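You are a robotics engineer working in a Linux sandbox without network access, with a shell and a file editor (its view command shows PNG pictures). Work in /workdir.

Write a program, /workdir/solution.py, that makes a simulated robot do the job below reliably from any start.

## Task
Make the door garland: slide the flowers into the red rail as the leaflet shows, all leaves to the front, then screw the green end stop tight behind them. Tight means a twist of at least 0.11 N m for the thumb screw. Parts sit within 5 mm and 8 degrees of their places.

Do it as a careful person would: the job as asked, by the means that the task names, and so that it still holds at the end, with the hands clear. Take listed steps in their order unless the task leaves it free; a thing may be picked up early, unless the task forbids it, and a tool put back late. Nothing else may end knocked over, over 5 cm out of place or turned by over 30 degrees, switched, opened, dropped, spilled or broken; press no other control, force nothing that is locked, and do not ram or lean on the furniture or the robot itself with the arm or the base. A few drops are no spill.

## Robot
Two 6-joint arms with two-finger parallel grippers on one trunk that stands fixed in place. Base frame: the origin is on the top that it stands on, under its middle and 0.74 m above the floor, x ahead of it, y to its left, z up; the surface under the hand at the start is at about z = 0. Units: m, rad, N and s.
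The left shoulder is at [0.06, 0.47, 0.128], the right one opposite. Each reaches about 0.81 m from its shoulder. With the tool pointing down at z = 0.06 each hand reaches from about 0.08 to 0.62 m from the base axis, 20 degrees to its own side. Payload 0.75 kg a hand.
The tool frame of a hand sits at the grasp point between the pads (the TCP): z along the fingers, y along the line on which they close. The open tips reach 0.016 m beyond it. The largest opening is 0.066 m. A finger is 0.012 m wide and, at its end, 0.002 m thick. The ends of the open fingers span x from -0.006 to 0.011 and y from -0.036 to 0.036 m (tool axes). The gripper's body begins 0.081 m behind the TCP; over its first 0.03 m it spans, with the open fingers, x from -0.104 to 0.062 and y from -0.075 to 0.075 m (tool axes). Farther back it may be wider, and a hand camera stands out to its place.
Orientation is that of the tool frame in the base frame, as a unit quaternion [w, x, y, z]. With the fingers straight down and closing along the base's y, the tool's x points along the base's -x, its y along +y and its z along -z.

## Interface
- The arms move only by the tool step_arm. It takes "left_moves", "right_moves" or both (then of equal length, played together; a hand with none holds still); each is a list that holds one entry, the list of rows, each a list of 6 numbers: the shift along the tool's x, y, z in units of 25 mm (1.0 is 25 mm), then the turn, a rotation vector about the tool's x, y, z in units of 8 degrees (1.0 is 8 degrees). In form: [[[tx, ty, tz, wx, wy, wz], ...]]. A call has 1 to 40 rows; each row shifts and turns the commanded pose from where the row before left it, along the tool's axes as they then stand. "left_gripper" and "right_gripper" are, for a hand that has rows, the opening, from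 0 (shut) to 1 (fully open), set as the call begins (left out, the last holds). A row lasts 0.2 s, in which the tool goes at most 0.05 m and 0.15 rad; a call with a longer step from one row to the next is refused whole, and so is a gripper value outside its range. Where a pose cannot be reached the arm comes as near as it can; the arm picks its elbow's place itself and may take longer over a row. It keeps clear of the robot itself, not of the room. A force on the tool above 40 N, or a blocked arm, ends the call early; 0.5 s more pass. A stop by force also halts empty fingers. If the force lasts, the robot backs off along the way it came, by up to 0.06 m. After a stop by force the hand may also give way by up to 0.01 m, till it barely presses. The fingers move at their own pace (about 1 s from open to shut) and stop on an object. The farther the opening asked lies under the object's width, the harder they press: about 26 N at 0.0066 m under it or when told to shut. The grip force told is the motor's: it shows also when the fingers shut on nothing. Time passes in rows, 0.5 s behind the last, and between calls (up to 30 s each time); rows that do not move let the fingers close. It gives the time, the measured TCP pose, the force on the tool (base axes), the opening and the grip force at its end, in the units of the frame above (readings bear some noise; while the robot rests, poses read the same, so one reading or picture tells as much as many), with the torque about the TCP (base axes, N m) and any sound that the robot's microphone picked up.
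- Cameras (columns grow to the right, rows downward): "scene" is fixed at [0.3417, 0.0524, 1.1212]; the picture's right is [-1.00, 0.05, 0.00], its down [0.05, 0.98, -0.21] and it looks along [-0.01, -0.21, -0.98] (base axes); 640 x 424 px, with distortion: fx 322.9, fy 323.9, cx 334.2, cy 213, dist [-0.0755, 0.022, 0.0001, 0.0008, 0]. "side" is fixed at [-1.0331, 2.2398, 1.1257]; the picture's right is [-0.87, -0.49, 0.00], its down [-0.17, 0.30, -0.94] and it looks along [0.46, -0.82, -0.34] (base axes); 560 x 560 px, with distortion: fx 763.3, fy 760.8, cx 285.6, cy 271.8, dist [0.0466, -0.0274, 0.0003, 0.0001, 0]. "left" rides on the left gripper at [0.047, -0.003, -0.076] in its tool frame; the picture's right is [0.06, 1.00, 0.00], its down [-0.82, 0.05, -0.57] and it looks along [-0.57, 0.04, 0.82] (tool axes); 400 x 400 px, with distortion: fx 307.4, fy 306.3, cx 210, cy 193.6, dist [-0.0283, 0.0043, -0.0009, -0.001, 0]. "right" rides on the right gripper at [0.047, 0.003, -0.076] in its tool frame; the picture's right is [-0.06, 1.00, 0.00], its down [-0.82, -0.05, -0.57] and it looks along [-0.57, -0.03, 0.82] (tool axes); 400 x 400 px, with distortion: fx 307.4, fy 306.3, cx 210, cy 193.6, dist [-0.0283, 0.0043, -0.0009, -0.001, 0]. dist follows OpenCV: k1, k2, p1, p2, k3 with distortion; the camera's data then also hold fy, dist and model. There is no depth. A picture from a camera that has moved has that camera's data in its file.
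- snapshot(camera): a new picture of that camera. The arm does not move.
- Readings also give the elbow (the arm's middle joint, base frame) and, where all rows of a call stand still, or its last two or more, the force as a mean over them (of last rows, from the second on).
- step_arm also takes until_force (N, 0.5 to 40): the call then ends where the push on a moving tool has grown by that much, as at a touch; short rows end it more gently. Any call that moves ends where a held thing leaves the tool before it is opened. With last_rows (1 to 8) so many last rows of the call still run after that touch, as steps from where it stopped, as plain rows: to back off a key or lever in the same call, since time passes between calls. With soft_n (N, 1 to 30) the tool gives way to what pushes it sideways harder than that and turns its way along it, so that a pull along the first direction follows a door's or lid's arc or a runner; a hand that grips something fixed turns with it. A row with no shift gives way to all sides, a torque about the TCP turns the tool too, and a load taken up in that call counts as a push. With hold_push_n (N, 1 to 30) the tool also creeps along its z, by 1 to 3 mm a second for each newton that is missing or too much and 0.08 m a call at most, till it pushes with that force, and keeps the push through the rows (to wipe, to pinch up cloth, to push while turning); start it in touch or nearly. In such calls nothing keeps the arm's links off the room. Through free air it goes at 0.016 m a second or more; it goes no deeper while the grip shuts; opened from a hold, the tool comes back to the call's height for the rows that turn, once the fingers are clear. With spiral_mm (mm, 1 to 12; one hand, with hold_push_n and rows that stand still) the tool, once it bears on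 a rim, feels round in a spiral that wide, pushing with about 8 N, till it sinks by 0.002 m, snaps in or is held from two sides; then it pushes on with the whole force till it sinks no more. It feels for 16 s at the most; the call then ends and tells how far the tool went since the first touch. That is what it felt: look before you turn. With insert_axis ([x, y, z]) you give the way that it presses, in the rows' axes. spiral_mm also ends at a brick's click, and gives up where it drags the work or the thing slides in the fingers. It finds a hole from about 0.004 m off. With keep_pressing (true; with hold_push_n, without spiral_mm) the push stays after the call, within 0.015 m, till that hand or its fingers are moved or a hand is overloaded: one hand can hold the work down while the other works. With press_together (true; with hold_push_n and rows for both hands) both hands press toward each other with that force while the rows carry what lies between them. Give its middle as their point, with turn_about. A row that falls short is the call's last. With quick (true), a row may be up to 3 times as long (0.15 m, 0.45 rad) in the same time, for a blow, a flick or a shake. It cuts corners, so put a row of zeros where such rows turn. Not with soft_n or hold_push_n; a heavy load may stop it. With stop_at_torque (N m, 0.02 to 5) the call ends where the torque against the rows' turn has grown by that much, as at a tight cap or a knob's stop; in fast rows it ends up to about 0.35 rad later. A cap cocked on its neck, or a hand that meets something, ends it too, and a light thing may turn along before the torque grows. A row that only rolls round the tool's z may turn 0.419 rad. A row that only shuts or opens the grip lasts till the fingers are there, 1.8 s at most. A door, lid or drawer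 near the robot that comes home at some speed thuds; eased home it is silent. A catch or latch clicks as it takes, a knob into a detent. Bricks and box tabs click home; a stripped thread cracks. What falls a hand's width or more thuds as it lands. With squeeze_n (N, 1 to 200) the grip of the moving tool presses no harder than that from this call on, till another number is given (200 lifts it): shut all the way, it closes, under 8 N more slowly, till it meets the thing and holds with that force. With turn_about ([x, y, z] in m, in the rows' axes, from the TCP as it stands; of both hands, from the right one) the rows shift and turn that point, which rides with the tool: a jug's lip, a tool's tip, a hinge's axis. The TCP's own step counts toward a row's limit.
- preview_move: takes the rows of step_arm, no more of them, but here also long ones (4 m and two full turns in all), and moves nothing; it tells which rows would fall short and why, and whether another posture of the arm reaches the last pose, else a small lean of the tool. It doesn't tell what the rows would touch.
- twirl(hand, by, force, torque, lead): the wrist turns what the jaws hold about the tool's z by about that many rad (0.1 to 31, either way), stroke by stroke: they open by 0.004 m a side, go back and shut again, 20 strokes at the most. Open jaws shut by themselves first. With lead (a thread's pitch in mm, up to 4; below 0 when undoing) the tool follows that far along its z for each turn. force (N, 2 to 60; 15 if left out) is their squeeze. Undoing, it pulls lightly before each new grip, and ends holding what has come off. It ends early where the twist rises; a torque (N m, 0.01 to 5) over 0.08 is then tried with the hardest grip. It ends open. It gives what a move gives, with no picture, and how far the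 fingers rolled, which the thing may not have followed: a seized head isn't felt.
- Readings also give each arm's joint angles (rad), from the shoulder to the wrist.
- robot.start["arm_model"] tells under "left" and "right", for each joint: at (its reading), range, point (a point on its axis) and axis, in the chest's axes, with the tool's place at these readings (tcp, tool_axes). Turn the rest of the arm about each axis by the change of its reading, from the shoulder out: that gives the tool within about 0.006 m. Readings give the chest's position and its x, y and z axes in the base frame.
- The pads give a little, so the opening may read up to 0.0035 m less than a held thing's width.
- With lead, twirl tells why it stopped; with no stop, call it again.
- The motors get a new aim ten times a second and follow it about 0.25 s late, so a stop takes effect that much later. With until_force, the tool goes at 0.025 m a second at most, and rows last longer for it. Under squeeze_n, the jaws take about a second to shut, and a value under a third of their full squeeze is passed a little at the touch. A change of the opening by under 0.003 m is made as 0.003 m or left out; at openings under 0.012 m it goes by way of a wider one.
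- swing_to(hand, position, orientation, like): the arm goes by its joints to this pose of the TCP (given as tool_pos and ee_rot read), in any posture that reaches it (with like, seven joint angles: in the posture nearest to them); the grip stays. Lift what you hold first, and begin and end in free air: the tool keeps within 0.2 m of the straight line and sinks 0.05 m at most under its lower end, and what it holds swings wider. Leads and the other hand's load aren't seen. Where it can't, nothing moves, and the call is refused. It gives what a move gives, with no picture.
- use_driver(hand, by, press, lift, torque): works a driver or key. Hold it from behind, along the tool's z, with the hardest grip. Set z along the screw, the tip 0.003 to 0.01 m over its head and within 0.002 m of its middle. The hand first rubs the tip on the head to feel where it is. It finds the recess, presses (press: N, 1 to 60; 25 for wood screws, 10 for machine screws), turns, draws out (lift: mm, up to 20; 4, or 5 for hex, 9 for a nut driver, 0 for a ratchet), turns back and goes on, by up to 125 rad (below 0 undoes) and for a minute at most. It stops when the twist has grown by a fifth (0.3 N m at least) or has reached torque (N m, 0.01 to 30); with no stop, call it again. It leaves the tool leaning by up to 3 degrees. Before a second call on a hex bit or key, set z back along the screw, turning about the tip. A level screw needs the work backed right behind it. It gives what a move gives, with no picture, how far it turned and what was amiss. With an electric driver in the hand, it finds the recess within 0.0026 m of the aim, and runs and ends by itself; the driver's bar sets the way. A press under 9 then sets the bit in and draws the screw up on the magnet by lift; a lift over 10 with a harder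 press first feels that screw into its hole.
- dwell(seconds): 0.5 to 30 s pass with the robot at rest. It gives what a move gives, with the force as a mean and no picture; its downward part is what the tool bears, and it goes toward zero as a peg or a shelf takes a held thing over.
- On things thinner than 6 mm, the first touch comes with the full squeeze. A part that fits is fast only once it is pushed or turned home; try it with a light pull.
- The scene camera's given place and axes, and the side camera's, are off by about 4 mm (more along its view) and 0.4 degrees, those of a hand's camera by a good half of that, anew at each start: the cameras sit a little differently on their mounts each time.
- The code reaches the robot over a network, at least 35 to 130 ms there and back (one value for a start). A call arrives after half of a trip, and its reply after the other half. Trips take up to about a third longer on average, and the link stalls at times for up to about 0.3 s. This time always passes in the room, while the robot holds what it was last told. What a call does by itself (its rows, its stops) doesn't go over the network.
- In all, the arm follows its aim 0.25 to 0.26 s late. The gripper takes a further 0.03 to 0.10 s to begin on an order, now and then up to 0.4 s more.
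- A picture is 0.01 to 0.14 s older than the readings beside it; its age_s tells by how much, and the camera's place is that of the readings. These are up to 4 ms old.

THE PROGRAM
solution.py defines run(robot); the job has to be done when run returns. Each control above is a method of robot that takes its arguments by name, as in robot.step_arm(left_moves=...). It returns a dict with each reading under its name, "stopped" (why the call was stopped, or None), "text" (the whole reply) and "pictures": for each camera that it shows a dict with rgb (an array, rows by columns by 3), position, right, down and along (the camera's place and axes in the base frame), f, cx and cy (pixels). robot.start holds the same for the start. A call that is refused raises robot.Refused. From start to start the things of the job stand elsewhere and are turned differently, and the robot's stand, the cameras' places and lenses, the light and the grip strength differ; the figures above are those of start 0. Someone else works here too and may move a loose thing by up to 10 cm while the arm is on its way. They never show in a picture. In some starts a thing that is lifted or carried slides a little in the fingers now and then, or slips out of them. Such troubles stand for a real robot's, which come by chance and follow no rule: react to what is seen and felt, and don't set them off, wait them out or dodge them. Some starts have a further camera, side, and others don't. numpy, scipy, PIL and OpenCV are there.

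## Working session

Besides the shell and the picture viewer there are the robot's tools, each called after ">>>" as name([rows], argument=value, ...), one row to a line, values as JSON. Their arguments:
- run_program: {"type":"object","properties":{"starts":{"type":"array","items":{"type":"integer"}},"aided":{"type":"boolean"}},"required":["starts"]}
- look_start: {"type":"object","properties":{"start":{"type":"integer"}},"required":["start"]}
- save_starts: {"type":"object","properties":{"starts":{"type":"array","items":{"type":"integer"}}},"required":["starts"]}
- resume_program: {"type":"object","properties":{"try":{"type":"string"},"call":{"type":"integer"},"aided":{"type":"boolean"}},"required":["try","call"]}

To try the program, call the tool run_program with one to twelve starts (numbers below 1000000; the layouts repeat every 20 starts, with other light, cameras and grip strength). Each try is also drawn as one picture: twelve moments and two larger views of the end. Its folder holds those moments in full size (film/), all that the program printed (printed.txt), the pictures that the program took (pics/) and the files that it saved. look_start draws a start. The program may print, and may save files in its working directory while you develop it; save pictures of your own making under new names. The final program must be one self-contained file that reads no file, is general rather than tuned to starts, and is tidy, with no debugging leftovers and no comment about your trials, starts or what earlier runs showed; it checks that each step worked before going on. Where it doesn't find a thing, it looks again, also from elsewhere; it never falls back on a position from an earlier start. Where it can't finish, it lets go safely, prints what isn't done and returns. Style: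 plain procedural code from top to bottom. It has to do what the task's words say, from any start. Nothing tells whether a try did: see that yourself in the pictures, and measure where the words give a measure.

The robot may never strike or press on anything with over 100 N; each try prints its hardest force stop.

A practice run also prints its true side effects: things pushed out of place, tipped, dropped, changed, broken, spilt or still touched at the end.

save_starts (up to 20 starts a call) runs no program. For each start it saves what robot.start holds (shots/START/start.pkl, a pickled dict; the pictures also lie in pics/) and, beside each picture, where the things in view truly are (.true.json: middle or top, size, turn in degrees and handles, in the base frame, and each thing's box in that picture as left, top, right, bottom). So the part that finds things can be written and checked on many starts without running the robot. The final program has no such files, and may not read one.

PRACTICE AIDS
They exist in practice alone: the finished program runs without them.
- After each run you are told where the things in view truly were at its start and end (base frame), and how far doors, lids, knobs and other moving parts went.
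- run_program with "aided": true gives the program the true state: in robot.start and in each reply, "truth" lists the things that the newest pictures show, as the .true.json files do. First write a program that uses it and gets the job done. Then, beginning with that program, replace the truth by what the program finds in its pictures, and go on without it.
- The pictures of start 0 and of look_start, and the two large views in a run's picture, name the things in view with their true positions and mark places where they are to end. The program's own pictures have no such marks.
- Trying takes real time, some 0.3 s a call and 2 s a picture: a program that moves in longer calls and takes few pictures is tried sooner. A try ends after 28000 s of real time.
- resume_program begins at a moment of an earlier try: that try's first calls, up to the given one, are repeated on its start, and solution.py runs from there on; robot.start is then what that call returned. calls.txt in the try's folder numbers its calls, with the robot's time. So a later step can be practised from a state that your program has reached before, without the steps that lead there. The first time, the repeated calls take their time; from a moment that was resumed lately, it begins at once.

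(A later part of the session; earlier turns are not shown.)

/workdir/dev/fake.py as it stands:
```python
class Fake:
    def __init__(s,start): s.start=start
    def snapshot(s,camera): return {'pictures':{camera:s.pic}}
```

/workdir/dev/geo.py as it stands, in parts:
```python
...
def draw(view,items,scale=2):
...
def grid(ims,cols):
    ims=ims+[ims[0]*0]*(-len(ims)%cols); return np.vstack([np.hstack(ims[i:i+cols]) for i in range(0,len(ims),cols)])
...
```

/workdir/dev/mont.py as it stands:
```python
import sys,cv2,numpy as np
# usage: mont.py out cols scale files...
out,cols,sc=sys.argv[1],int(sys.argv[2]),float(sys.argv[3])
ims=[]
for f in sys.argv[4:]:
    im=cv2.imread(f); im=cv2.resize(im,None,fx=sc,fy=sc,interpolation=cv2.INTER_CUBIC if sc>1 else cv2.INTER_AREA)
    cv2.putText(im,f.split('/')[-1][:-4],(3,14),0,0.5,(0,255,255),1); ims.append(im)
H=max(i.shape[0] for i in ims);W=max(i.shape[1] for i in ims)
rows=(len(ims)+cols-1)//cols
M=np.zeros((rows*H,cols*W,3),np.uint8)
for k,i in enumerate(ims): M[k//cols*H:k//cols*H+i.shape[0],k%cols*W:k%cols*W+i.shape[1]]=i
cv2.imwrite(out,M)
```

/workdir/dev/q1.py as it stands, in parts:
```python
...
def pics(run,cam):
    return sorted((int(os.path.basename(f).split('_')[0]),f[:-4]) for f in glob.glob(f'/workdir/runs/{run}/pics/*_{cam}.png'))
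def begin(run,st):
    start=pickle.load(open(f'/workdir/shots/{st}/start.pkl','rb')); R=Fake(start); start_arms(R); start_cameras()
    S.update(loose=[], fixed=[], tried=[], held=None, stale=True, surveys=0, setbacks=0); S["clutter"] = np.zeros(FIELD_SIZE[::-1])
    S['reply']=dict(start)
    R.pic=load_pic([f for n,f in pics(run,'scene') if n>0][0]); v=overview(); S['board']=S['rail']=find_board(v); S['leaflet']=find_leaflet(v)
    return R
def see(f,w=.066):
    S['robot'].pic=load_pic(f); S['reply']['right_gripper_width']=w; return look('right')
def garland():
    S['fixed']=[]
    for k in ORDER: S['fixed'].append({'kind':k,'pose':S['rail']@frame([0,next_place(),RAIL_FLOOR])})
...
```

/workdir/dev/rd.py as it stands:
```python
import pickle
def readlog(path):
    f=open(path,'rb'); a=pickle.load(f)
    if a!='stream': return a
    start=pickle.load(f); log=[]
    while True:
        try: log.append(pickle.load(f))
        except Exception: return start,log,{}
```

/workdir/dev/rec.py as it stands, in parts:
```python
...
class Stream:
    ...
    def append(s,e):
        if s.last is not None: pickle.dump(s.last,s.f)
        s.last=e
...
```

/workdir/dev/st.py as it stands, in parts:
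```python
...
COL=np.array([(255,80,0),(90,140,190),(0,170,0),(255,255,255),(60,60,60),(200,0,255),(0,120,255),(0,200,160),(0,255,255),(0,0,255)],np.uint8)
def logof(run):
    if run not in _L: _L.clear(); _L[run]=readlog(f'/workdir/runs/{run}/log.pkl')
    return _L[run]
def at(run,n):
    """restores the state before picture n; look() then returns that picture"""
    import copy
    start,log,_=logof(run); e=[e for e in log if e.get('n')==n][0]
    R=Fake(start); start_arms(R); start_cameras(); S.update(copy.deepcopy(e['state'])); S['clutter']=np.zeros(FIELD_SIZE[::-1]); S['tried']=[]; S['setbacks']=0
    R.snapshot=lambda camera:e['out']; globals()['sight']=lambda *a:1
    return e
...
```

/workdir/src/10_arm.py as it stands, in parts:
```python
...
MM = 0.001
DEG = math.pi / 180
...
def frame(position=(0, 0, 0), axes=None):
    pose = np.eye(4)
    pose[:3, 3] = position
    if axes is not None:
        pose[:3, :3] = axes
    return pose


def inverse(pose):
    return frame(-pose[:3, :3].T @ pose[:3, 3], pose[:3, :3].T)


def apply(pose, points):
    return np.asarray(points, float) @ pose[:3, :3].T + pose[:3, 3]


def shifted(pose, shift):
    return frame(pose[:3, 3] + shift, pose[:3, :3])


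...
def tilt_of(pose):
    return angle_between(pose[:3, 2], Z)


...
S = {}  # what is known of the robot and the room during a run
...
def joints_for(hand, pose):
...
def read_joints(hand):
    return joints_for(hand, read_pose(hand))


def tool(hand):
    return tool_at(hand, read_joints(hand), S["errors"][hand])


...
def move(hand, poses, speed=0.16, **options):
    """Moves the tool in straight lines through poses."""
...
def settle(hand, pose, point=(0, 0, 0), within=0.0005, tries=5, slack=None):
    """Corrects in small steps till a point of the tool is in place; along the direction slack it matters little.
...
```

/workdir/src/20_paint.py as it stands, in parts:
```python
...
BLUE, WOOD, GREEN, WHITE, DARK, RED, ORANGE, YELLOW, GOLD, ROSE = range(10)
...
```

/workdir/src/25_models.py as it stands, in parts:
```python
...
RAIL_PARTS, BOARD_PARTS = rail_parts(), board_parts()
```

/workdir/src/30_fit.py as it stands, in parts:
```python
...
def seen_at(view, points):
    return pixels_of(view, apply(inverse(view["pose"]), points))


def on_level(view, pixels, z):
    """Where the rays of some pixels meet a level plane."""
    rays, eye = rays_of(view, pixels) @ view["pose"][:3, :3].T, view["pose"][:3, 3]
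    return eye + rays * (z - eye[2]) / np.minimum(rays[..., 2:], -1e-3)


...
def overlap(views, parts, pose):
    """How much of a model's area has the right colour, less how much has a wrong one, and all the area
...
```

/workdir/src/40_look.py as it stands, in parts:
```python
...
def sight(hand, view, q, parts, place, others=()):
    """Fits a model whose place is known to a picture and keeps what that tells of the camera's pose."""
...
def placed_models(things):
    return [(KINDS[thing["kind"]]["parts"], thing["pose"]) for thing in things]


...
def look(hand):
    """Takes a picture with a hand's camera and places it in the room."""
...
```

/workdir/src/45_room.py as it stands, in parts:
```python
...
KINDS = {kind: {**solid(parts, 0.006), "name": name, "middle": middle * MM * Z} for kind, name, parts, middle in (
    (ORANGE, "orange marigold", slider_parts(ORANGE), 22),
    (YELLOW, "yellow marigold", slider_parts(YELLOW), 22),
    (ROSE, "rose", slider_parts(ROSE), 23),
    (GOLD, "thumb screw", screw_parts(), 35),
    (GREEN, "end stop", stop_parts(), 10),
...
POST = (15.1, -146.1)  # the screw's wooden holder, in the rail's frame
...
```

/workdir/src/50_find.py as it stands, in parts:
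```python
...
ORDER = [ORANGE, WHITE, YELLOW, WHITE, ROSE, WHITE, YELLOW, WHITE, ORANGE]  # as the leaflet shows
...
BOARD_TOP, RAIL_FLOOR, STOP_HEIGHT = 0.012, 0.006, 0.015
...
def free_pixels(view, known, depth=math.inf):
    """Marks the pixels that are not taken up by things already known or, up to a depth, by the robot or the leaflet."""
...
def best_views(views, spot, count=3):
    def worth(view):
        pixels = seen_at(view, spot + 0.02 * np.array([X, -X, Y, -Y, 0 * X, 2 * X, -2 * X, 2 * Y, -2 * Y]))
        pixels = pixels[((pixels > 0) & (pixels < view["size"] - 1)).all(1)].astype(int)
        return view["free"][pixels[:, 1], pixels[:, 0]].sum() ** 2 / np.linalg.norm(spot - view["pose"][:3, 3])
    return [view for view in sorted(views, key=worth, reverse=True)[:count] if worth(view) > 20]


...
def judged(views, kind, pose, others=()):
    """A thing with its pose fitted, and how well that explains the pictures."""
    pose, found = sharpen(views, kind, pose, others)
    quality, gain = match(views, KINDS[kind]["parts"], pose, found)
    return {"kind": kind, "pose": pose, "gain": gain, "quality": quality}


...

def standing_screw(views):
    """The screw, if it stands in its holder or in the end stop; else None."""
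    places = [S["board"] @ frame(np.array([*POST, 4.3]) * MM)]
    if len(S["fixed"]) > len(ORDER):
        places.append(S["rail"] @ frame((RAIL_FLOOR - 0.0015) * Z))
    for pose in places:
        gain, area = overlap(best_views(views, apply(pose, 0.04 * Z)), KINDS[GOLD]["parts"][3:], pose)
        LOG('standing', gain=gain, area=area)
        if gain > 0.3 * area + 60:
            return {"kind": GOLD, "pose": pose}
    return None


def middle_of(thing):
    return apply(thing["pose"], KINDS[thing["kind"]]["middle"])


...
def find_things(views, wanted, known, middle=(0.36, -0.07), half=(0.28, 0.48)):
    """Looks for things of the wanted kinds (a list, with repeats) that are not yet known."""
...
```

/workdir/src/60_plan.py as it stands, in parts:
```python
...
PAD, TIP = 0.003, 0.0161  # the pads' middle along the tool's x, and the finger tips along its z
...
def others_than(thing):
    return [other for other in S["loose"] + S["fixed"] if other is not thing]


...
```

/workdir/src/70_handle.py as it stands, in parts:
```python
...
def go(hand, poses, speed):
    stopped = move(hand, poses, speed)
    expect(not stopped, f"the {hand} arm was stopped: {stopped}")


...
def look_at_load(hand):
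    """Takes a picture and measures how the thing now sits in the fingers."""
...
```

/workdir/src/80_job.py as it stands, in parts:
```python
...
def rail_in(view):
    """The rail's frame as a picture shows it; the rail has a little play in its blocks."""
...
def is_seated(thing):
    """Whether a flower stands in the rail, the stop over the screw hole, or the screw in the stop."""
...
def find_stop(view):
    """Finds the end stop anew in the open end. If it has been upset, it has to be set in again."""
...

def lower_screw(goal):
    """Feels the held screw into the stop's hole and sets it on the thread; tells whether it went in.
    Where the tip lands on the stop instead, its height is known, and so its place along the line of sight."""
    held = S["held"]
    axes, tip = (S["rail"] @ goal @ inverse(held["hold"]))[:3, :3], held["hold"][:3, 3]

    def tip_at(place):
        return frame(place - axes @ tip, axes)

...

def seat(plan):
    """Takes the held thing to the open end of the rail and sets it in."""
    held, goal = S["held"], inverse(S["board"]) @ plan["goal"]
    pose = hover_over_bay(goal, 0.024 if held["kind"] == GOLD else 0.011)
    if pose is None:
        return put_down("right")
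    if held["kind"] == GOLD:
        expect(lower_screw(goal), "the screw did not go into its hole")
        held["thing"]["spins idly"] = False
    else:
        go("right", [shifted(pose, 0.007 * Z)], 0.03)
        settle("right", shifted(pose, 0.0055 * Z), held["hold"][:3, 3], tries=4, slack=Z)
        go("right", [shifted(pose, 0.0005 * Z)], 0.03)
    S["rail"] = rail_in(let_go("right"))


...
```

```bash
cd /workdir && cat > dev/q3.py <<'EOF'
# the screw phase of dev runs: tip's way in the rail's frame
exec(open('/workdir/dev/st.py').read())
def LOG(t,**k): pass
for d in sorted(sum((glob.glob(f'/workdir/runs/{a}*') for a in sys.argv[1:]),[])):
    run=os.path.basename(d); start,log,_=logof(run)
    I=[i for i,e in enumerate(log) if e.get('tag')=='touch']
    if not I: continue
    i=I[-1]; snaps=[j for j,e in enumerate(log) if e['call']=='snapshot']
    a=[j for j in snaps if j<i][-2]; b=[j for j in snaps if j>i][0]
    e=at(run,log[[j for j in snaps if j<i][-1]]['n']); tip=S['held']['hold'][:3,3]; out=[]
    for e in log[a:b]:
        if e['call']=='step_arm':
            S['reply']=e['out']; p=apply(inverse(S['rail']),apply(tool('right'),tip))*1e3; out.append('%.1f,%.1f,%.1f'%tuple(p))
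            if 'right_gripper' in e['kw']: break
        elif e['call']=='snapshot': out.append('|')
    T={t['name']:t for t in log[b]['out']['truth']}
    print(run[4:],np.round(read_joints('right'),1),' '.join(out),'TRUE',*[np.round((np.array(T[k]['centre'])-[.318,-.162,0])*1e3,1) for k in('end stop','thumb screw') if k in T])
EOF
python dev/q3.py 018 021
```

```text
start41 [ 1.   0.6  1.4 -0.3  1.7  2.6] | 0.3,-2.0,24.3 -1.3,-2.6,21.3 -1.2,-2.4,19.6 -0.7,-2.2,19.6 -0.7,-2.2,19.6 0.0,-1.9,19.3 -0.1,-2.5,18.2 -0.2,-2.6,15.8 | 0.8,-0.6,13.0 0.7,-0.3,12.9 0.8,1.3,13.0 0.1,0.7,6.5 -0.6,0.0,6.5 -0.5,0.0,6.0 -0.7,-0.5,4.4 TRUE [ 0.  0. 26.] [ 0.  1. 42.]
start42 [ 1.   0.6  1.3 -0.3  1.8  2.6] | 1.3,0.1,26.6 1.3,-1.0,23.5 1.1,0.6,23.2 -0.0,-0.3,23.8 -0.8,-1.2,24.4 -0.1,-1.4,24.5 -0.1,-1.3,24.4 -0.3,-0.3,17.8 | -0.3,0.4,12.0 -0.2,0.5,11.8 1.1,0.3,11.0 -0.2,-0.2,11.6 -0.5,-0.3,6.1 -0.5,-0.3,6.1 TRUE [ 0.  2. 26.] [ 1.  1. 42.]
start43 [ 1.1  0.7  1.3 -0.5  1.9  2.5] | 1.3,-2.5,24.0 0.8,-1.4,21.9 0.7,-1.2,18.1 | 0.0,0.6,12.0 0.4,0.6,8.4 0.2,-0.1,8.8 -0.0,-1.9,5.7 -0.1,-1.8,5.8 TRUE [ 0.  0. 26.] [ 0.  1. 42.]
start44 [ 1.   0.1  2.1 -0.6  0.7  1.2] | 0.4,-2.5,24.9 0.0,-2.2,22.7 0.0,-0.3,22.6 -0.4,-1.1,22.3 0.1,-2.8,21.8 0.1,0.3,22.0 -0.2,-0.9,21.3 -0.2,-1.0,17.6 | -0.2,-0.4,12.2 -1.2,-0.7,10.0 -0.2,-1.1,6.1 -0.2,-1.0,6.1 TRUE [ 2.  0. 26.] [ 1.  0. 42.]
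start45 [ 1.1  0.7  1.3 -0.5  1.8  2.5] | 1.5,-2.5,24.9 0.7,-2.5,21.2 0.7,-1.9,20.6 1.1,-1.2,19.9 1.0,-1.6,20.1 1.0,-1.5,20.0 1.2,-1.0,19.7 0.9,-2.0,15.8 | -1.2,1.9,12.1 -0.3,-0.4,11.9 0.4,0.4,10.5 0.7,0.7,6.9 0.8,-0.0,7.4 0.6,0.1,6.2 0.9,0.0,4.9 TRUE [ 1.  1. 26.] [ 1.  1. 42.]
start46 [ 1.1  0.7  1.3 -0.5  1.8  2.4] | -0.5,-2.5,23.0 -0.7,-3.1,20.8 -0.4,-2.7,20.3 -0.0,-0.3,17.8 0.9,-1.5,18.9 -0.9,-1.0,18.4 -0.1,-2.6,19.6 0.3,-2.1,17.0 | 0.6,2.1,12.5 -0.1,0.7,10.4 -1.0,0.1,8.4 -0.7,-0.0,8.4 -0.3,-0.1,8.6 0.5,-0.4,6.5 0.5,-0.5,6.3 1.0,-0.1,6.5 1.0,0.4,5.0 TRUE [ 1.  0. 26.] [ 1.  1. 42.]
start47 [ 0.7  0.4  1.6  0.4  1.4 -2.1] | 0.4,0.0,26.3 -0.9,-1.0,22.4 -0.6,-0.7,17.8 | 1.5,1.7,12.7 1.0,-0.2,10.5 -0.5,-0.3,8.0 -0.9,-0.4,6.7 -0.6,-0.1,6.6 -0.3,0.1,6.2 -0.7,1.0,4.6 TRUE [ 0.  0. 26.] [ 0.  0. 42.]
start48 [ 0.7  0.5  1.5  0.3  1.5 -2.5] | -0.7,0.2,25.0 -0.5,-1.2,22.8 -0.7,-1.0,22.4 -1.0,-1.1,17.0 | 0.2,-0.3,11.3 -0.2,0.1,7.2 -0.5,0.3,6.8 -0.5,0.4,6.8 -0.0,0.6,6.7 TRUE [ 0.  2. 26.] [ 0.  2. 42.]
start49 [ 1.3  0.5  1.7 -0.8  1.5  2.4] | 1.0,0.7,25.4 0.6,0.9,24.7 0.3,-0.0,16.6 | 0.7,0.7,12.5 1.0,0.1,9.8 0.8,-0.0,9.5 0.8,-0.0,9.4 -0.2,-0.8,8.6 -0.2,-0.7,6.0 0.3,-0.7,3.7 TRUE [ 0.  1. 26.] [ 0.  0. 42.]
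start50 [ 1.   0.   2.2 -0.5  0.5  0.9] | 0.3,-0.7,24.6 0.3,-0.7,24.6 0.3,-0.7,24.6 0.3,-0.7,24.6 0.3,-0.7,24.6 2.3,-1.3,24.8 0.1,-1.2,23.9 0.6,-1.0,17.2 | -0.4,0.1,12.0 -0.3,0.1,11.6 -0.7,0.5,6.0 0.8,-0.6,4.6 TRUE [ 0.  0. 26.] [ 1.  1. 42.]
start51 [ 1.1  0.7  1.3 -0.5  1.9  2.4] | -0.1,0.3,25.0 -0.6,0.2,23.5 -0.4,0.3,17.2 | 0.1,-0.5,12.5 0.7,-1.1,11.1 1.2,0.1,9.3 0.5,-0.7,9.5 -0.1,-0.7,9.3 0.7,-0.7,5.8 0.2,-1.0,3.9 TRUE [ 0.  0. 26.] [ 0.  1. 42.]
start52 [ 1.1  0.7  1.3 -0.5  1.8  2.5] | 2.4,0.8,27.4 1.3,-0.6,25.5 0.6,-1.5,24.0 0.2,-1.7,22.4 1.0,-1.0,22.0 0.9,-1.6,17.5 | 1.7,-1.2,12.3 0.3,0.2,10.2 -0.1,-0.5,6.3 -0.0,-0.5,6.3 -0.0,-0.5,6.3 -0.3,-0.4,6.3 TRUE [ 1.  0. 26.] [ 0.  1. 42.]
start101 [ 1.1  0.5  1.5 -0.4  1.5  2.5] | 1.3,1.2,27.1 -0.1,-0.6,22.9 -1.2,-0.2,17.4 | -0.9,0.5,11.9 -0.8,0.5,11.4 -0.3,-0.5,8.8 -0.4,-1.4,6.8 0.2,-0.8,6.5 0.4,-1.3,5.5 0.6,-1.2,3.8 TRUE [ 0.  1. 26.] [ 0.  1. 42.]
start119 [ 1.   0.1  2.1 -0.5  0.7  1.2] | 1.5,-1.4,23.2 1.4,-1.3,22.7 2.3,-2.0,21.1 1.7,-2.3,15.6 | 1.0,-0.0,10.8 0.9,0.3,5.8 1.4,0.4,5.8 2.1,0.1,5.6 0.8,0.0,1.4 TRUE [ 1.  2. 26.] [ 1.  1. 42.]
start79 [ 1.   0.5  1.5 -0.3  1.6  2.4] | 1.7,0.2,25.4 0.5,-2.2,23.4 1.5,0.3,21.6 0.3,-0.5,21.7 0.4,-1.9,22.4 0.4,-2.0,22.3 1.5,-0.4,21.6 1.9,-0.6,16.6 | -0.8,0.0,12.6 -0.4,-0.0,12.7 -0.4,-0.0,12.7 -0.4,-0.0,12.7 -0.4,-0.0,12.7 0.6,-0.6,6.3 0.7,-0.7,6.3 0.7,-0.7,6.3 1.1,-0.5,2.9 TRUE [-1.  2. 26.] [ 0.  2. 42.]
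start81 [ 0.8  0.6  1.4  0.2  1.6 -2.7] | -1.3,1.1,24.5 -0.6,-0.7,22.7 -0.2,-1.0,22.6 -0.9,0.7,22.8 0.3,-0.1,22.3 -0.3,0.5,22.3 -0.2,0.7,21.0 -0.3,1.1,16.7 | 0.5,-0.6,10.8 0.2,-0.5,10.3 -0.2,-1.0,9.9 -0.9,0.6,10.0 -0.2,1.0,9.6 0.4,0.4,5.8 0.5,0.7,5.3 TRUE [ 1.  1. 26.] [ 1.  1. 42.]
start99 [ 0.7  0.5  1.5  0.5  1.6 -2.6] | 2.0,-1.0,25.1 1.5,-0.4,24.4 0.6,-1.9,24.3 1.0,-1.2,23.9 0.5,-1.3,22.2 -1.7,-3.4,16.3 | 0.2,-0.3,12.4 -0.4,0.8,11.8 -0.5,0.2,11.0 0.5,0.2,9.2 -0.9,-0.1,5.7 -1.2,-0.4,3.4 TRUE [ 0.  0. 26.] [ 0.  1. 42.]
```

```bash
cd /workdir && cat > dev/q4.py <<'EOF'
__name__='x'
exec(open('/workdir/dev/q1.py').read())
def LOG(t,**k):
    if t=='rail': print('   rail found %.2f'%k['found'],np.round(k['at'][:3]*1e3,1))
    if t=='stop': print('   stop q %.2f'%k['q'],np.round(k['at'][:3]*1e3,1))
    if t=='load': print('   load',k)
R=begin('022_start139',139); ims=[]
for n,f in pics('022_start139','right')+[(730,'/workdir/runs/023_start139/pics/744_right')]:
    if n==0 or n>730: continue
    if n==672: garland()
    if n==700: S['fixed'].append({'kind':GREEN,'pose':S['board']@frame([.0013,0,RAIL_FLOOR])})
    v=see(f,.0244 if 713<=n else .066)
    if n==713:
        P=frame(apply(v['tool'],[PAD,0,TIP-.003])-[0,0,.040]); S['held']={'kind':GOLD,'hold':inverse(v['tool'])@P,'width':.0244,'soft':False}
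    if n>=713:
        print(n); look_at_load('right'); v=look_at_load('right')
        print('   tip',np.round(apply(inverse(S['board']),(v['tool']@S['held']['hold'])[:3,3])*1e3,1),np.round(joints_for('right', v["given"] @ inverse(S["mount"]['right'])),4).tolist())
        r=rail_in(v)
        try: find_stop(v)
        except Setback as e: print(e)
        ims.append(draw(v,[(RAIL_PARTS,r),(KINDS[GOLD]['parts'],v['tool']@S['held']['hold'])])[:420])
cv2.imwrite('/workdir/v/m.png',grid(ims,2))
EOF
python dev/q4.py
```

```text
713
   load {'q': np.float64(0.8644067796610168), 'change': array([-0. ,  0.2, -0. , -0.5, -0. ,  0.7])}
   load {'q': np.float64(0.8578431372549019), 'change': array([ 0.1,  0.1, -0.1,  0.1, -0.2, -0.1])}
   tip [-0.1  0.9 43.9] [1.0615, 0.0418, 2.0165, -0.4888, 0.9081, 1.3879]
   rail found 0.33 [0.5 0.  0. ]
   stop q 0.92 [1.7 0.3 6. ]
716
   load {'q': np.float64(0.7403846153846153), 'change': array([-0.1,  0. , -0.1,  0. ,  0.6, -0.1])}
   load {'q': np.float64(0.7565011820330969), 'change': array([-0. , -0. ,  0. , -0. ,  0.1,  0.1])}
   tip [ 0.7  0.8 31. ] [1.064, 0.0794, 2.0164, -0.5063, 0.8991, 1.414]
   rail found 0.50 [ 0.6 -0.   0. ]
   stop q 0.93 [1.7 0.4 6. ]
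717
   load {'q': np.float64(0.7655502392344498), 'change': array([ 0. , -0. , -0. ,  0. , -0.1,  0.1])}
   load {'q': np.float64(0.7627118644067796), 'change': array([-0. , -0. ,  0. ,  0. , -0. ,  0.1])}
   tip [ 0.7  0.7 30.9] [1.064, 0.0794, 2.0164, -0.5063, 0.8991, 1.414]
   rail found 0.50 [ 0.6 -0.   0. ]
   stop q 0.93 [1.7 0.3 6. ]
726
   load {'q': np.float64(0.6363636363636364), 'change': array([-0.1, -0. ,  0.1, -0.1,  0.3,  0.1])}
   load {'q': np.float64(0.6466346153846154), 'change': array([-0. , -0. , -0.1, -0.1,  0.2, -0.1])}
   tip [-0.1 -3.7 14.9] [1.0665, 0.1003, 2.0544, -0.5463, 0.8575, 1.4593]
   rail found 0.58 [-0.2  0.8 -0. ]
   stop q 0.71 [ 0.8 -2.7  6. ]
730
   load {'q': np.float64(0.6253101736972702), 'change': array([-0.5, -0.1,  0.8, -0.2, -2. ,  0.1])}
   load {'q': np.float64(0.6539440203562339), 'change': array([-0.1, -0. ,  0.3, -0.1, -0.5, -0.1])}
   tip [5.9 4.5 5.7] [1.0685, 0.1282, 2.0546, -0.5737, 0.8168, 1.5062]
   rail found 0.36 [-0.3  0.2 -0. ]
   stop q 0.74 [2.6 3.5 6. ]
the end stop is out of its place
```

View /workdir/v/m.png

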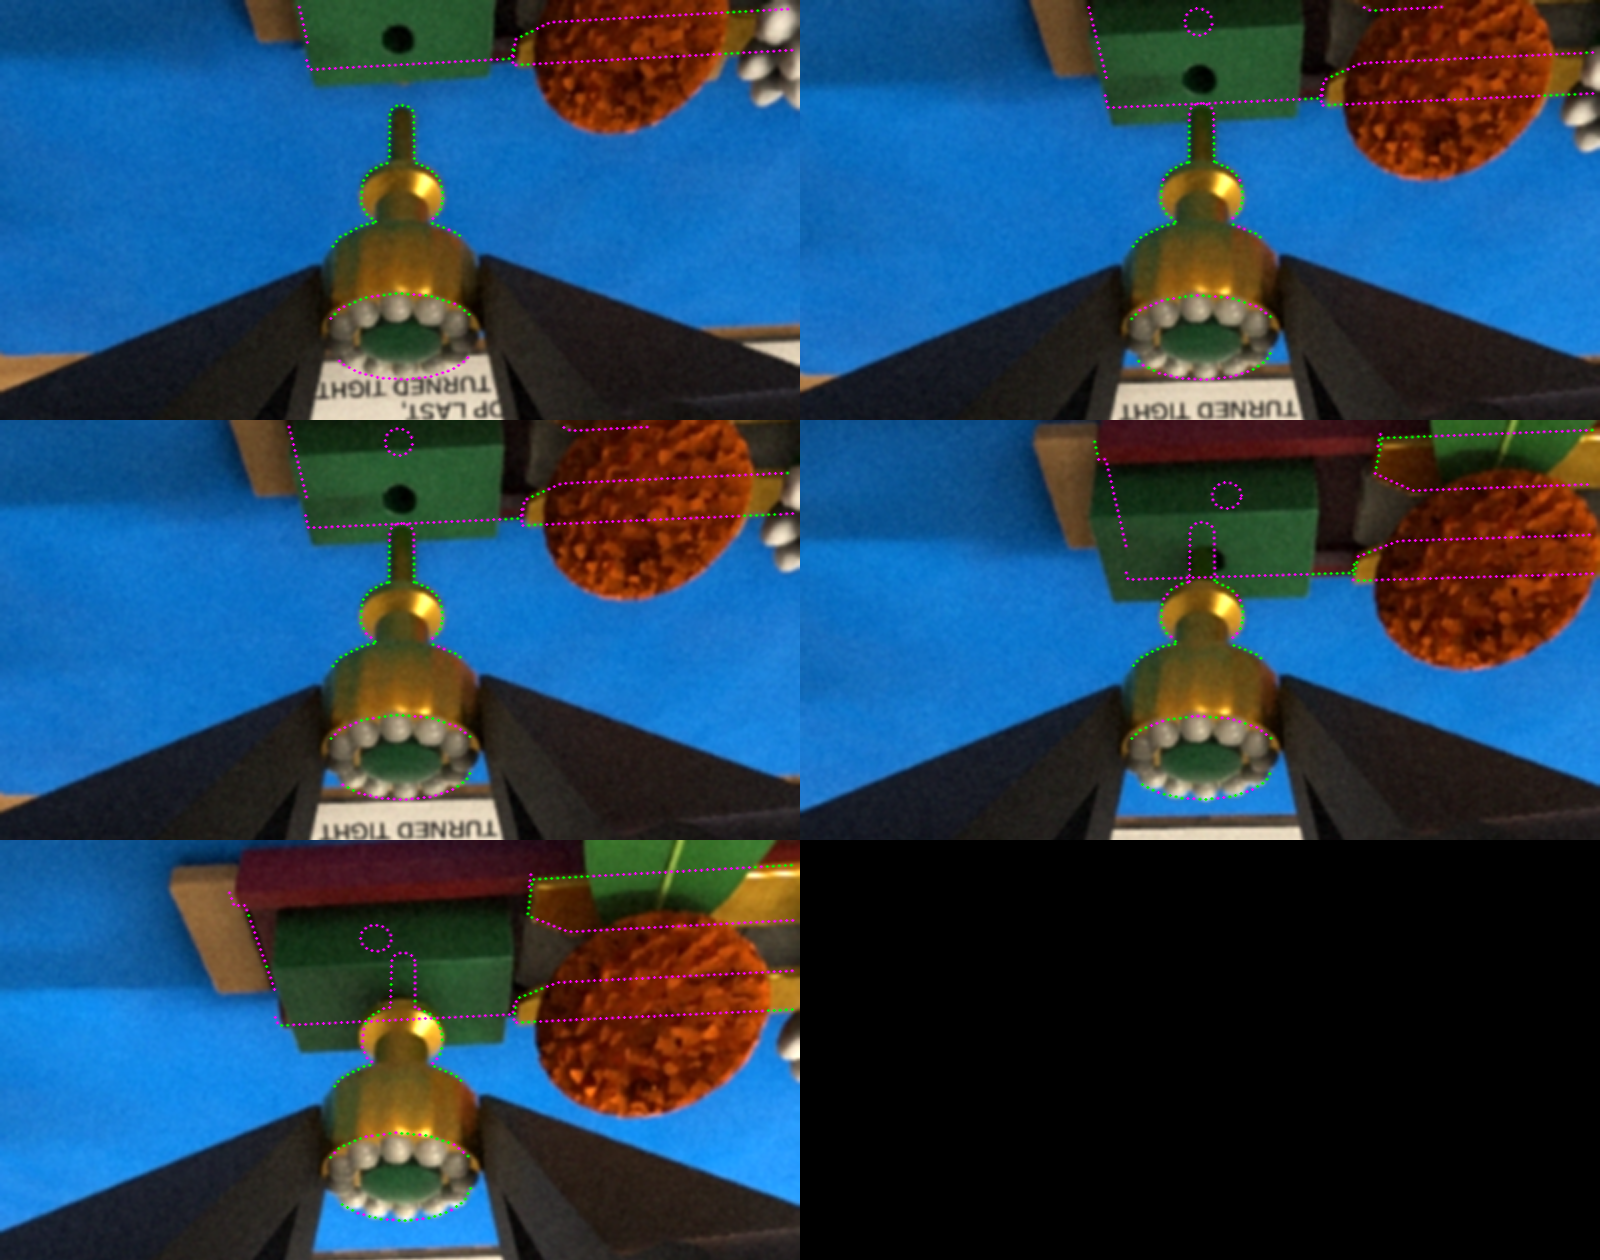

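```bash
cd /workdir && cat dev/ed.py && python - <<'EOF'
exec(open('dev/ed.py').read())
s=open('src/80_job.py').read()
a=s.index('def lower_screw(goal):'); b=s.index('def seat(plan):')
new='''def lower_tip(tip, height):
    """Brings a point of the tool straight down to a height; returns why it was stopped, or None."""
    drop = apply(tool("right"), tip)[2] - height
    return move("right", [shifted(tool("right"), -drop * Z)], 0.03)


def aim_tip(tip, axes, place, within, tries):
    """Brings a point of the tool to a place from just above it."""
    pose = frame(place - axes @ tip, axes)
    go("right", [shifted(pose, 0.002 * Z)], 0.03)
    settle("right", pose, tip, within, tries, Z)


def set_on_thread(tip, axes):
    """Leads the screw, and the stop with it, over the rail's thread and lowers it; tells whether it landed there."""
    thread = apply(S["rail"], RAIL_FLOOR * Z)
    for _ in range(6):
        aim_tip(tip, axes, thread + 0.004 * Z, 0.0005, 4)
        for last in (False, False, False, True):
            off = apply(tool("right"), tip) - thread
            LOG('thread', off=off)
            if np.linalg.norm(off[:2]) > 0.0025:
                break
            if last or off[2] < 0.0002:
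                return True
            lower_tip(tip, thread[2] - 0.001)
    return False


def lower_screw(goal):
    """Feels the held screw into the stop's hole and sets it on the thread; tells whether it went in.
    Where the tip lands on the stop instead, its height is known, and so its place along the line of sight."""
    held = S["held"]
    axes, tip = (S["rail"] @ goal @ inverse(held["hold"]))[:3, :3], held["hold"][:3, 3]
    view = look("right")
    for _ in range(8):
        mouth = apply(find_stop(view)["pose"], STOP_HEIGHT * Z)
        aim_tip(tip, axes, mouth + 0.002 * Z, 0.0004, 6)
        stopped = lower_tip(tip, mouth[2] - 0.004)
        view = look("right")
        depth = mouth[2] - apply(view["tool"], tip)[2]
        LOG('touch', depth=depth, off=apply(view["tool"], tip) - mouth)
        if depth > 0.0024 and not stopped:
            return set_on_thread(tip, axes)
        landed = on_level(view, seen_at(view, apply(view["tool"], tip)), mouth[2])
        tip = (tip + apply(inverse(view["tool"]), landed)) / 2
        go("right", [shifted(tool("right"), 0.012 * Z)], 0.04)
        before = held["hold"]
        view = look_at_load("right")
        if np.linalg.norm(held["hold"][:3, 3] - before[:3, 3]) > 0.0015:
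            axes, tip = (S["rail"] @ goal @ inverse(held["hold"]))[:3, :3], held["hold"][:3, 3]
    return False


'''
open('src/80_job.py','w').write(s[:a]+new+s[b:])
s=open('src/50_find.py').read()
a=s.index('def standing_screw(views):'); b=s.index('def middle_of(thing):')
new='''def standing_screw(views):
    """The screw, known by its knob, if it stands in its holder or in the end stop, which may have slid; else None."""
    def surplus(pose):
        gain, area = overlap(best_views(views, apply(pose, 0.04 * Z)), KINDS[GOLD]["parts"][3:], pose)
        return gain - 0.3 * area - 60

    places = [S["board"] @ frame(np.array([*POST, 4.3]) * MM)]
    if len(S["fixed"]) > len(ORDER):
        places += [S["rail"] @ frame([x * MM, y * MM, RAIL_FLOOR - 0.001])
                   for x in range(-4, 5, 2) for y in range(-10, 11, 2)]
    pose = max(places, key=surplus)
    LOG('standing', surplus=surplus(pose))
    return {"kind": GOLD, "pose": pose} if surplus(pose) > 0 else None


'''
open('src/50_find.py','w').write(s[:a]+new+s[b:])
EOF
cat > dev/q5.py <<'EOF'
__name__='x'
exec(open('/workdir/dev/q1.py').read())
def LOG(t,**k):
    if t=='standing': print('   ',t,k)
run,st=sys.argv[1],int(sys.argv[2]); g,s=int(sys.argv[3]),int(sys.argv[4]); a=list(map(int,sys.argv[5:]))
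R=begin(run,st); V={}
for n,f in pics(run,'right'):
    if n==0 or n>max(a): continue
    if n==g: garland()
    if n==s: S['fixed'].append({'kind':GREEN,'pose':S['board']@frame([.0013,0,RAIL_FLOOR])})
    V[n]=see(f)
    if n<min(a): del V[n]
for lo,hi in zip(a[::2],a[1::2]):
    W=[v for n,v in V.items() if lo<=n<=hi]
    T=find_things(W,[GOLD],S['fixed']); print(lo,len(W),[(np.round(apply(inverse(S['rail']),t['pose'][:3,3])*1e3,1),is_seated(t)) for t in T])
    for t in T:
      for v in W[:4]:
        u=dict(t); S['loose']=[u]; o=others_than(u); free_pixels(v,o); j=judged([v],GOLD,u['pose'],placed_models(o)); print('      q %.2f'%j['quality'],np.round(apply(inverse(S['rail']),j['pose'][:3,3])*1e3,1),round(tilt_of(j['pose'])/DEG))
EOF
python dev/q5.py 022_start139 139 672 700 734 734 737 741 742 775 776 805
```

```text
def sub(f,a,b):
    f='/workdir/src/'+[n for n in __import__('os').listdir('/workdir/src') if n.startswith(str(f))][0]
    s=open(f).read(); assert s.count(a)==1,(f,a,s.count(a)); open(f,'w').write(s.replace(a,b))
def between(f,a,b,new):
    f='/workdir/src/'+[n for n in __import__('os').listdir('/workdir/src') if n.startswith(str(f))][0]
    s=open(f).read(); i=s.index(a); j=s.index(b,i+1) if b else len(s); open(f,'w').write(s[:i]+new+s[j:])
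    standing {'surplus': np.float64(358.08633376323587)}
734 1 [(array([4., 8., 5.]), False)]
      q 0.76 [4.7 4.2 5.5] 4
    standing {'surplus': np.float64(260.9086903378122)}
737 3 [(array([2., 8., 5.]), False)]
      q 0.44 [1.9 6.4 5.4] 2
      q 0.78 [2.8 6.8 5.7] 1
      q 0.48 [3.3 6.9 5. ] 1
    standing {'surplus': np.float64(366.21072570862617)}
742 9 [(array([2., 8., 5.]), False)]
      q 0.78 [2.4 5.  5.8] 2
      q 0.00 [2. 8. 5.] 0
      q 0.00 [2. 8. 5.] 0
      q 0.00 [2. 8. 5.] 0
    standing {'surplus': np.float64(404.50272032134615)}
776 8 [(array([2., 8., 5.]), False)]
      q 0.83 [2.8 7.7 5.1] 0
      q 0.00 [2. 8. 5.] 0
      q 0.76 [1.6 8.7 5.2] 1
      q 0.76 [1.6 7.1 5.1] 0
```

```bash
cd /workdir; for r in 77 73; do P=runs/022_start$r/pics; ls $P | grep png | sort -n | tail -45 | sed 's/.png//;s/_right/r/;s/_scene/s/;s/_left/l/' | tr '\n' ' '; echo; done
```

```text
504r 505s 507r 519r 521r 528r 529s 538r 539s 541r 553r 555r 563r 564s 565s 567r 578r 581r 582r 594r 596r 599r 601r 604s 607l 609l 611l 613l 615l 618r 620r 622r 624r 627r 629r 631r 633r 634s 636r 648r 651r 652r 661r 671r 672s 
577s 580r 588r 590r 600r 601s 602s 605r 612r 616r 617r 626r 628r 637r 640r 649r 661r 663r 665r 667r 670s 673l 675l 677l 679l 681l 684r 686r 688r 690r 692r 694r 697r 699r 702r 716r 723r 725s 727r 738r 740r 741r 750r 759r 760s 
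```

>>> save_starts(starts=[73,77])

```text
shots/73: start.pkl, pics/000_scene.true.json, pics/000_right.true.json, pics/000_left.true.json, pics/000_side.true.json
shots/77: start.pkl, pics/000_scene.true.json, pics/000_right.true.json, pics/000_left.true.json, pics/000_side.true.json
```

```bash
cd /workdir && A=runs/022_start77/pics; B=runs/022_start73/pics; python dev/mont.py v/m.png 6 0.8 $(for n in 563 578 581 582 594 601; do echo $A/${n}_right.png; done) $(for n in 600 612 617 626 628 637 640 649 661 663 665 667; do echo $B/${n}_right.png; done)
```

```text
(no output)
```

View /workdir/v/m.png

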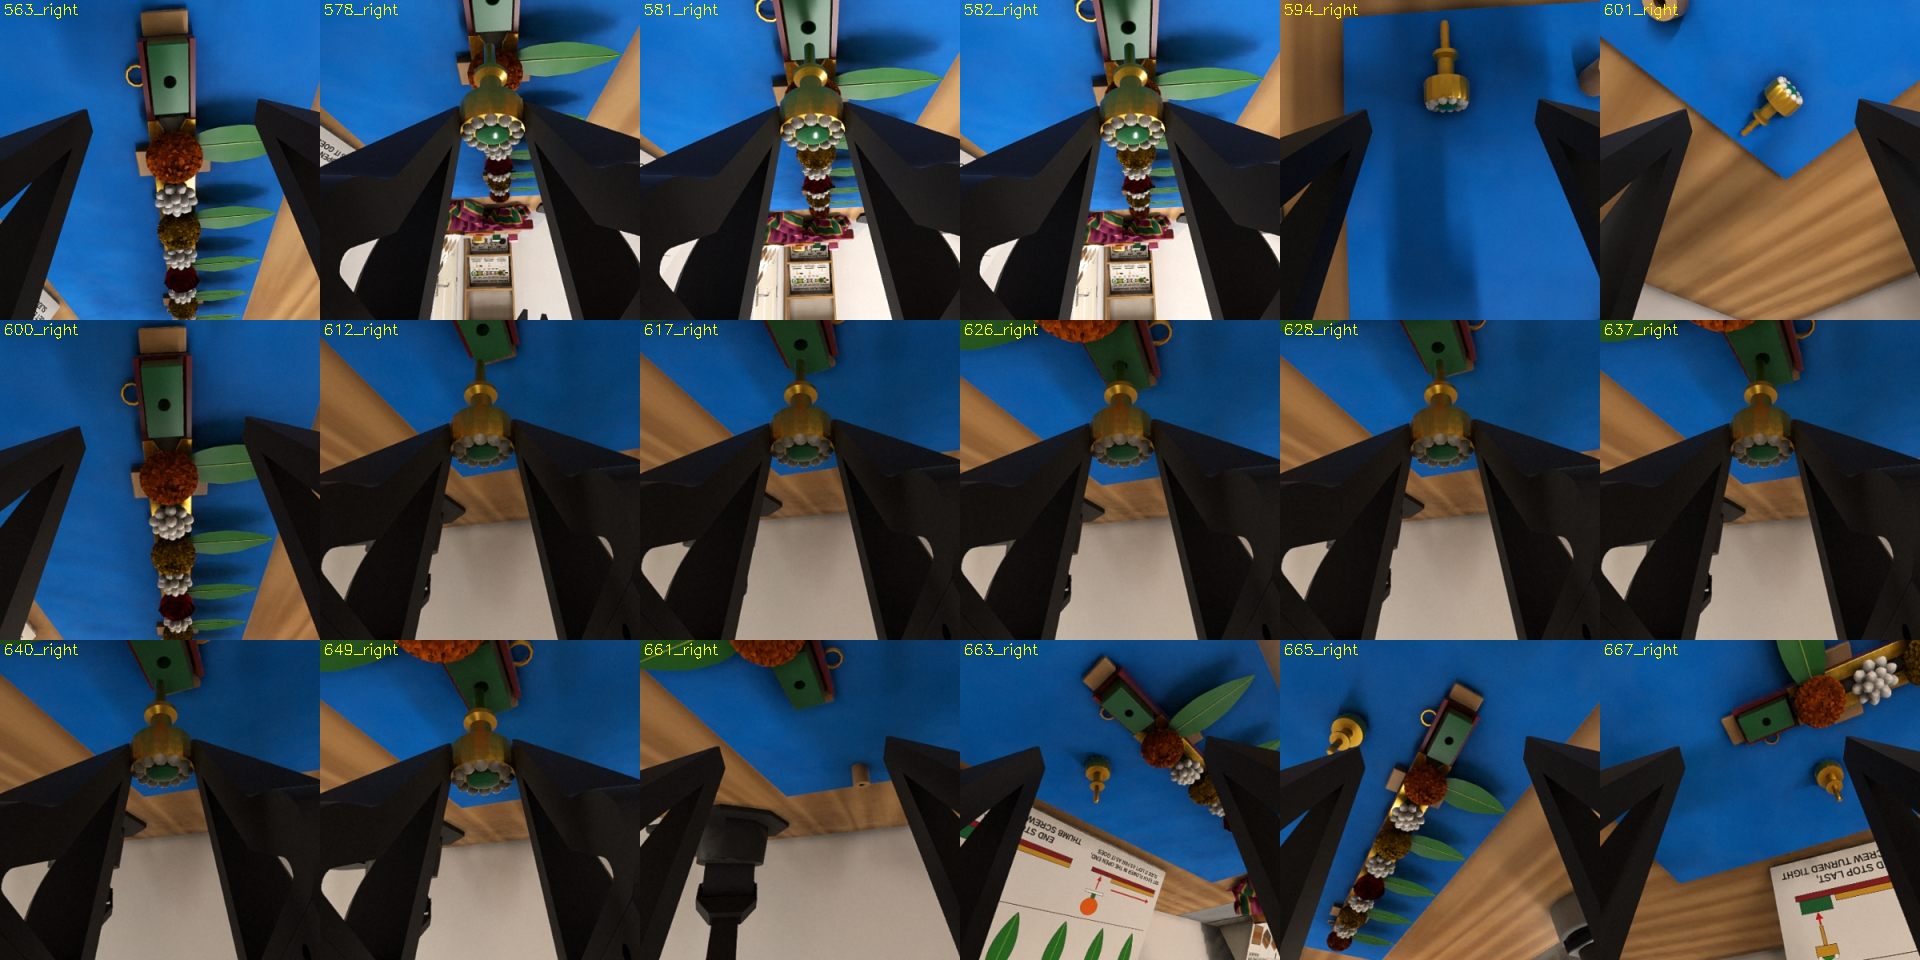

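```bash
cd /workdir && cat > dev/q6.py <<'EOF'
# q6.py run start garland_n stop_n first_held last_held
__name__='x'
exec(open('/workdir/dev/q1.py').read())
def LOG(t,**k):
    if t=='rail': print('   rail found %.2f'%k['found'],np.round(k['at'][:3]*1e3,1),end='')
    if t=='stop': print('   stop q %.2f'%k['q'],np.round(k['at'][:3]*1e3,1),round(k['tilt']/DEG,1))
    if t=='load': print('   load %.2f'%k['q'],k['change'])
run,st=sys.argv[1],int(sys.argv[2]); g,s,h0,h1=map(int,sys.argv[3:7])
R=begin(run,st); ims=[]
for n,f in pics(run,'right'):
    if n==0 or n>h1: continue
    if n==g: garland()
    if n==s: S['fixed'].append({'kind':GREEN,'pose':S['board']@frame([0,0,RAIL_FLOOR])})
    v=see(f,.0244 if h0<=n else .066)
    if n==s: S['rail']=rail_in(v); find_stop(v)
    if n==h0:
        P=frame(apply(v['tool'],[PAD,0,TIP-.003])-[0,0,.040]); S['held']={'kind':GOLD,'hold':inverse(v['tool'])@P,'width':.0244,'soft':False}
    if n>=h0:
        print(n); v=look_at_load('right')
        print('   tip',np.round(apply(inverse(S['board']),(v['tool']@S['held']['hold'])[:3,3])*1e3,1),end='')
        S['rail']=rail_in(v); F=list(S['fixed'])
        try: find_stop(v)
        except Setback as e: print(e); S['fixed']=F
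        ims.append(np.vstack([draw(v,[(KINDS[GREEN]['parts'],F[-1]['pose']),(KINDS[GOLD]['parts'],v['tool']@S['held']['hold'])])[:420,270:530],cv2.resize(COL[v['paints'].argmax(0)],None,fx=2,fy=2)[:420,270:530]]))
cv2.imwrite(f'/workdir/v/m{st}.png',np.hstack(ims))
EOF
python dev/q6.py 022_start77 77 541 563 578 582; python dev/q6.py 022_start73 73 580 600 612 649; python -c "
import cv2,numpy as np
cv2.imwrite('v/m.png',cv2.resize(np.hstack([cv2.imread('v/m77.png')[:,:520],cv2.imread('v/m73.png')[:,520:]]),None,fx=.9,fy=.9))"; sed -n 1,75p src/20_paint.py
```

```text
   rail found 0.90 [-0.3  0.3  0.1]   stop q 0.82 [-0.2  1.5  5.9] 0.0
578
   load 0.81 [ 0.7  0.3 -0.5  0.5 -1.1 -0.6]
   tip [ 2.   2.3 47.5]   rail found 0.86 [-0.3  0.4  0. ]   stop q 0.30 [-0.4 -2.6  6. ] 0.0
the end stop is out of its place
581
   load 0.66 [ 0.1  0.1 -0.1 -0.3 -0.4  0.4]
   tip [-1.1  1.2 28.9]   rail found 0.96 [-0.6  0.4  0.1]   stop q 0.27 [-0.8 -4.2  8.2] 0.8
the end stop is out of its place
582
   load 0.65 [ 0.  -0.   0.  -0.1  0.   0. ]
   tip [-1.   1.2 28.9]   rail found 0.96 [-0.5  0.5  0.1]   stop q 0.28 [-0.4 -2.5  5.9] 0.0
the end stop is out of its place
   rail found 0.89 [0.6 0.4 0.1]   stop q 0.88 [0.4 0.5 5.9] 0.0
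612
   load 0.86 [ 0.1  0.4  0.5 -0.1  2.8 -0.2]
   tip [-1.2 -0.7 41.7]   rail found 0.92 [ 0.7  0.2 -0. ]   stop q 0.83 [0.2 0.2 6. ] 0.0
616
   load 0.82 [-0.1  0.1  0.1  0.1  0.3 -0.3]
   tip [ 0.3  0.8 31.8]   rail found 0.97 [ 0.6  0.4 -0. ]   stop q 0.85 [0.2 0.2 6. ] 0.0
617
   load 0.81 [-0.  -0.   0.2  0.   0.1  0. ]
   tip [ 0.3  0.7 31.8]   rail found 0.97 [ 0.6  0.4 -0. ]   stop q 0.84 [0.2 0.2 6. ] 0.0
626
   load 0.70 [ 0.   0.   0.1 -0.1  0.   0. ]
   tip [ 0.7  2.6 18.5]   rail found 0.17 [ 0.4  0.1 -0. ]   stop q 0.69 [0.2 2.  6. ] 0.0
628
   load 0.85 [-0.  -0.   0.1  0.3 -0.2 -0.5]
   tip [ 1.6  4.4 33. ]   rail found 0.90 [ 0.7  0.2 -0. ]   stop q 0.82 [-0.1  2.1  6. ] 0.0
637
   load 0.72 [-0.   0.  -0.  -0.3  0.   0.1]
   tip [-1.7  0.7 20.5]   rail found 0.89 [ 0.4  0.2 -0. ]   stop q 0.80 [-0.   2.1  6. ] 0.0
640
   load 0.79 [ 0.  -0.  -0.1 -0.1 -0.2  0. ]
   tip [-2.9 -0.9 28.6]   rail found 0.93 [ 0.5  0.2 -0. ]   stop q 0.85 [-0.1  1.8  6. ] 0.0
649
   load 0.68 [-1.8 -0.  -1.8  0.4 -1.9 -0.7]
   tip [-1.   0.1 19.5]   rail found 0.85 [ 0.7  0.2 -0. ]   stop q 0.77 [0.2 2.2 6. ] 0.0
# ---------------------------------------------------------------- colours

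BLUE, WOOD, GREEN, WHITE, DARK, RED, ORANGE, YELLOW, GOLD, ROSE = range(10)
ANY = -1

# How each paint looks: weight, then the middle and the spread of (warmth, greenness, log brightness).
SHADES = [
    (BLUE, 0.6, -0.53, -0.01, 5.5, 0.032, 0.021, 0.27),
    (BLUE, 0.8, -0.51, -0.01, 5.6, 0.034, 0.021, 0.23),
    (WOOD, 0.6, 0.23, 0.00, 5.8, 0.035, 0.015, 0.24),
    (WOOD, 0.8, 0.26, 0.00, 5.6, 0.025, 0.015, 0.29),
    (GREEN, 0.3, -0.26, 0.40, 4.5, 0.082, 0.159, 0.36),
    (GREEN, 0.4, -0.06, 0.44, 5.1, 0.028, 0.062, 0.25),
    (GREEN, 0.5, 0.02, 0.38, 5.5, 0.048, 0.084, 0.26),
    (GREEN, 0.7, 0.04, 0.61, 5.1, 0.026, 0.061, 0.25),
    (GREEN, 0.2, 0.01, 0.20, 5.0, 0.030, 0.040, 0.25),
    (GREEN, 0.5, 0.17, 0.45, 4.1, 0.060, 0.060, 0.28),
    (GREEN, 0.3, 0.25, 0.29, 4.4, 0.045, 0.050, 0.33),
    (WHITE, 0.9, 0.04, 0.01, 6.0, 0.024, 0.015, 0.34),
    (WHITE, 0.4, 0.08, 0.03, 5.3, 0.029, 0.019, 0.34),
    (WHITE, 0.1, 0.22, 0.09, 5.0, 0.035, 0.030, 0.30),
    (DARK, 0.6, -0.03, -0.04, 4.4, 0.054, 0.024, 0.30),
    (DARK, 0.8, 0.05, -0.01, 4.4, 0.050, 0.022, 0.36),
    (DARK, 0.2, 0.05, 0.40, 3.7, 0.070, 0.130, 0.22),
    (RED, 0.2, 0.07, -0.39, 4.4, 0.099, 0.056, 0.40),
    (RED, 0.4, 0.15, -0.14, 5.5, 0.035, 0.040, 0.27),
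    (RED, 0.4, 0.26, -0.25, 5.2, 0.038, 0.037, 0.33),
    (RED, 0.5, 0.36, -0.35, 5.0, 0.036, 0.037, 0.31),
    (RED, 0.6, 0.44, -0.43, 4.8, 0.038, 0.040, 0.37),
    (ORANGE, 0.8, 0.62, -0.22, 4.9, 0.039, 0.033, 0.26),
    (ORANGE, 0.6, 0.64, -0.31, 4.4, 0.040, 0.048, 0.30),
    (ORANGE, 0.1, 0.55, -0.38, 3.6, 0.040, 0.045, 0.20),
    (YELLOW, 1.0, 0.52, 0.16, 5.0, 0.031, 0.036, 0.34),
    (YELLOW, 0.4, 0.48, 0.06, 4.4, 0.032, 0.040, 0.28),
    (GOLD, 0.3, 0.04, 0.05, 6.6, 0.050, 0.040, 0.16),
    (GOLD, 0.2, 0.13, 0.19, 5.0, 0.118, 0.063, 0.23),
    (GOLD, 0.3, 0.22, 0.17, 6.4, 0.061, 0.034, 0.18),
    (GOLD, 0.2, 0.26, 0.18, 5.1, 0.050, 0.045, 0.22),
    (GOLD, 0.4, 0.36, 0.15, 6.1, 0.031, 0.029, 0.21),
    (GOLD, 0.8, 0.40, 0.13, 5.7, 0.026, 0.018, 0.25),
    (GOLD, 0.3, 0.46, 0.08, 4.9, 0.040, 0.030, 0.30),
    (ROSE, 0.6, 0.49, -0.51, 3.5, 0.083, 0.071, 0.32),
    (ROSE, 0.8, 0.64, -0.66, 4.1, 0.043, 0.043, 0.31),
]
WOOD_COLOUR = np.array([1.0, 0.72, 0.43])


def shade_of(rgb):
    red, green, blue = cv2.split(rgb)
    total = red + green + blue + 12
    return (red - blue) / total, (2 * green - red - blue) / total, np.log(total)


def white_balance(camera, rgb):
    """Gains that take a camera's colour cast out, judged by the table's wood in its pictures so far."""
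    warmth, greenness, brightness = shade_of(rgb)
    wood = rgb[(np.abs(warmth - 0.26) < 0.11) & (np.abs(greenness) < 0.06) & (brightness > 4.8)]
    seen = S["wood"].setdefault(camera, [])
    if len(wood) > 6000:
        seen.append(np.median(wood / wood[:, :1], axis=0))
    gains = WOOD_COLOUR / np.median(seen, axis=0) if seen else np.ones(3)
    return np.clip(gains / gains.mean(), 0.8, 1.2).astype(np.float32)


def paint_chances(rgb):
    """For each pixel and paint, how well the colour suits it: 1 for the likeliest paint."""
    shade = shade_of(rgb)
    chances = np.zeros((10,) + rgb.shape[:2], np.float32)
    for paint, weight, *numbers in SHADES:
        middles, spreads = numbers[:3], numbers[3:]
        off = 1 + sum(((values - middle) / spread) ** 2 for values, middle, spread in zip(shade, middles, spreads)) / 7
        chances[paint] = np.maximum(chances[paint], (weight / math.prod(spreads)) ** 0.6 / (off * off * off))
    return chances / chances.max(0)
```

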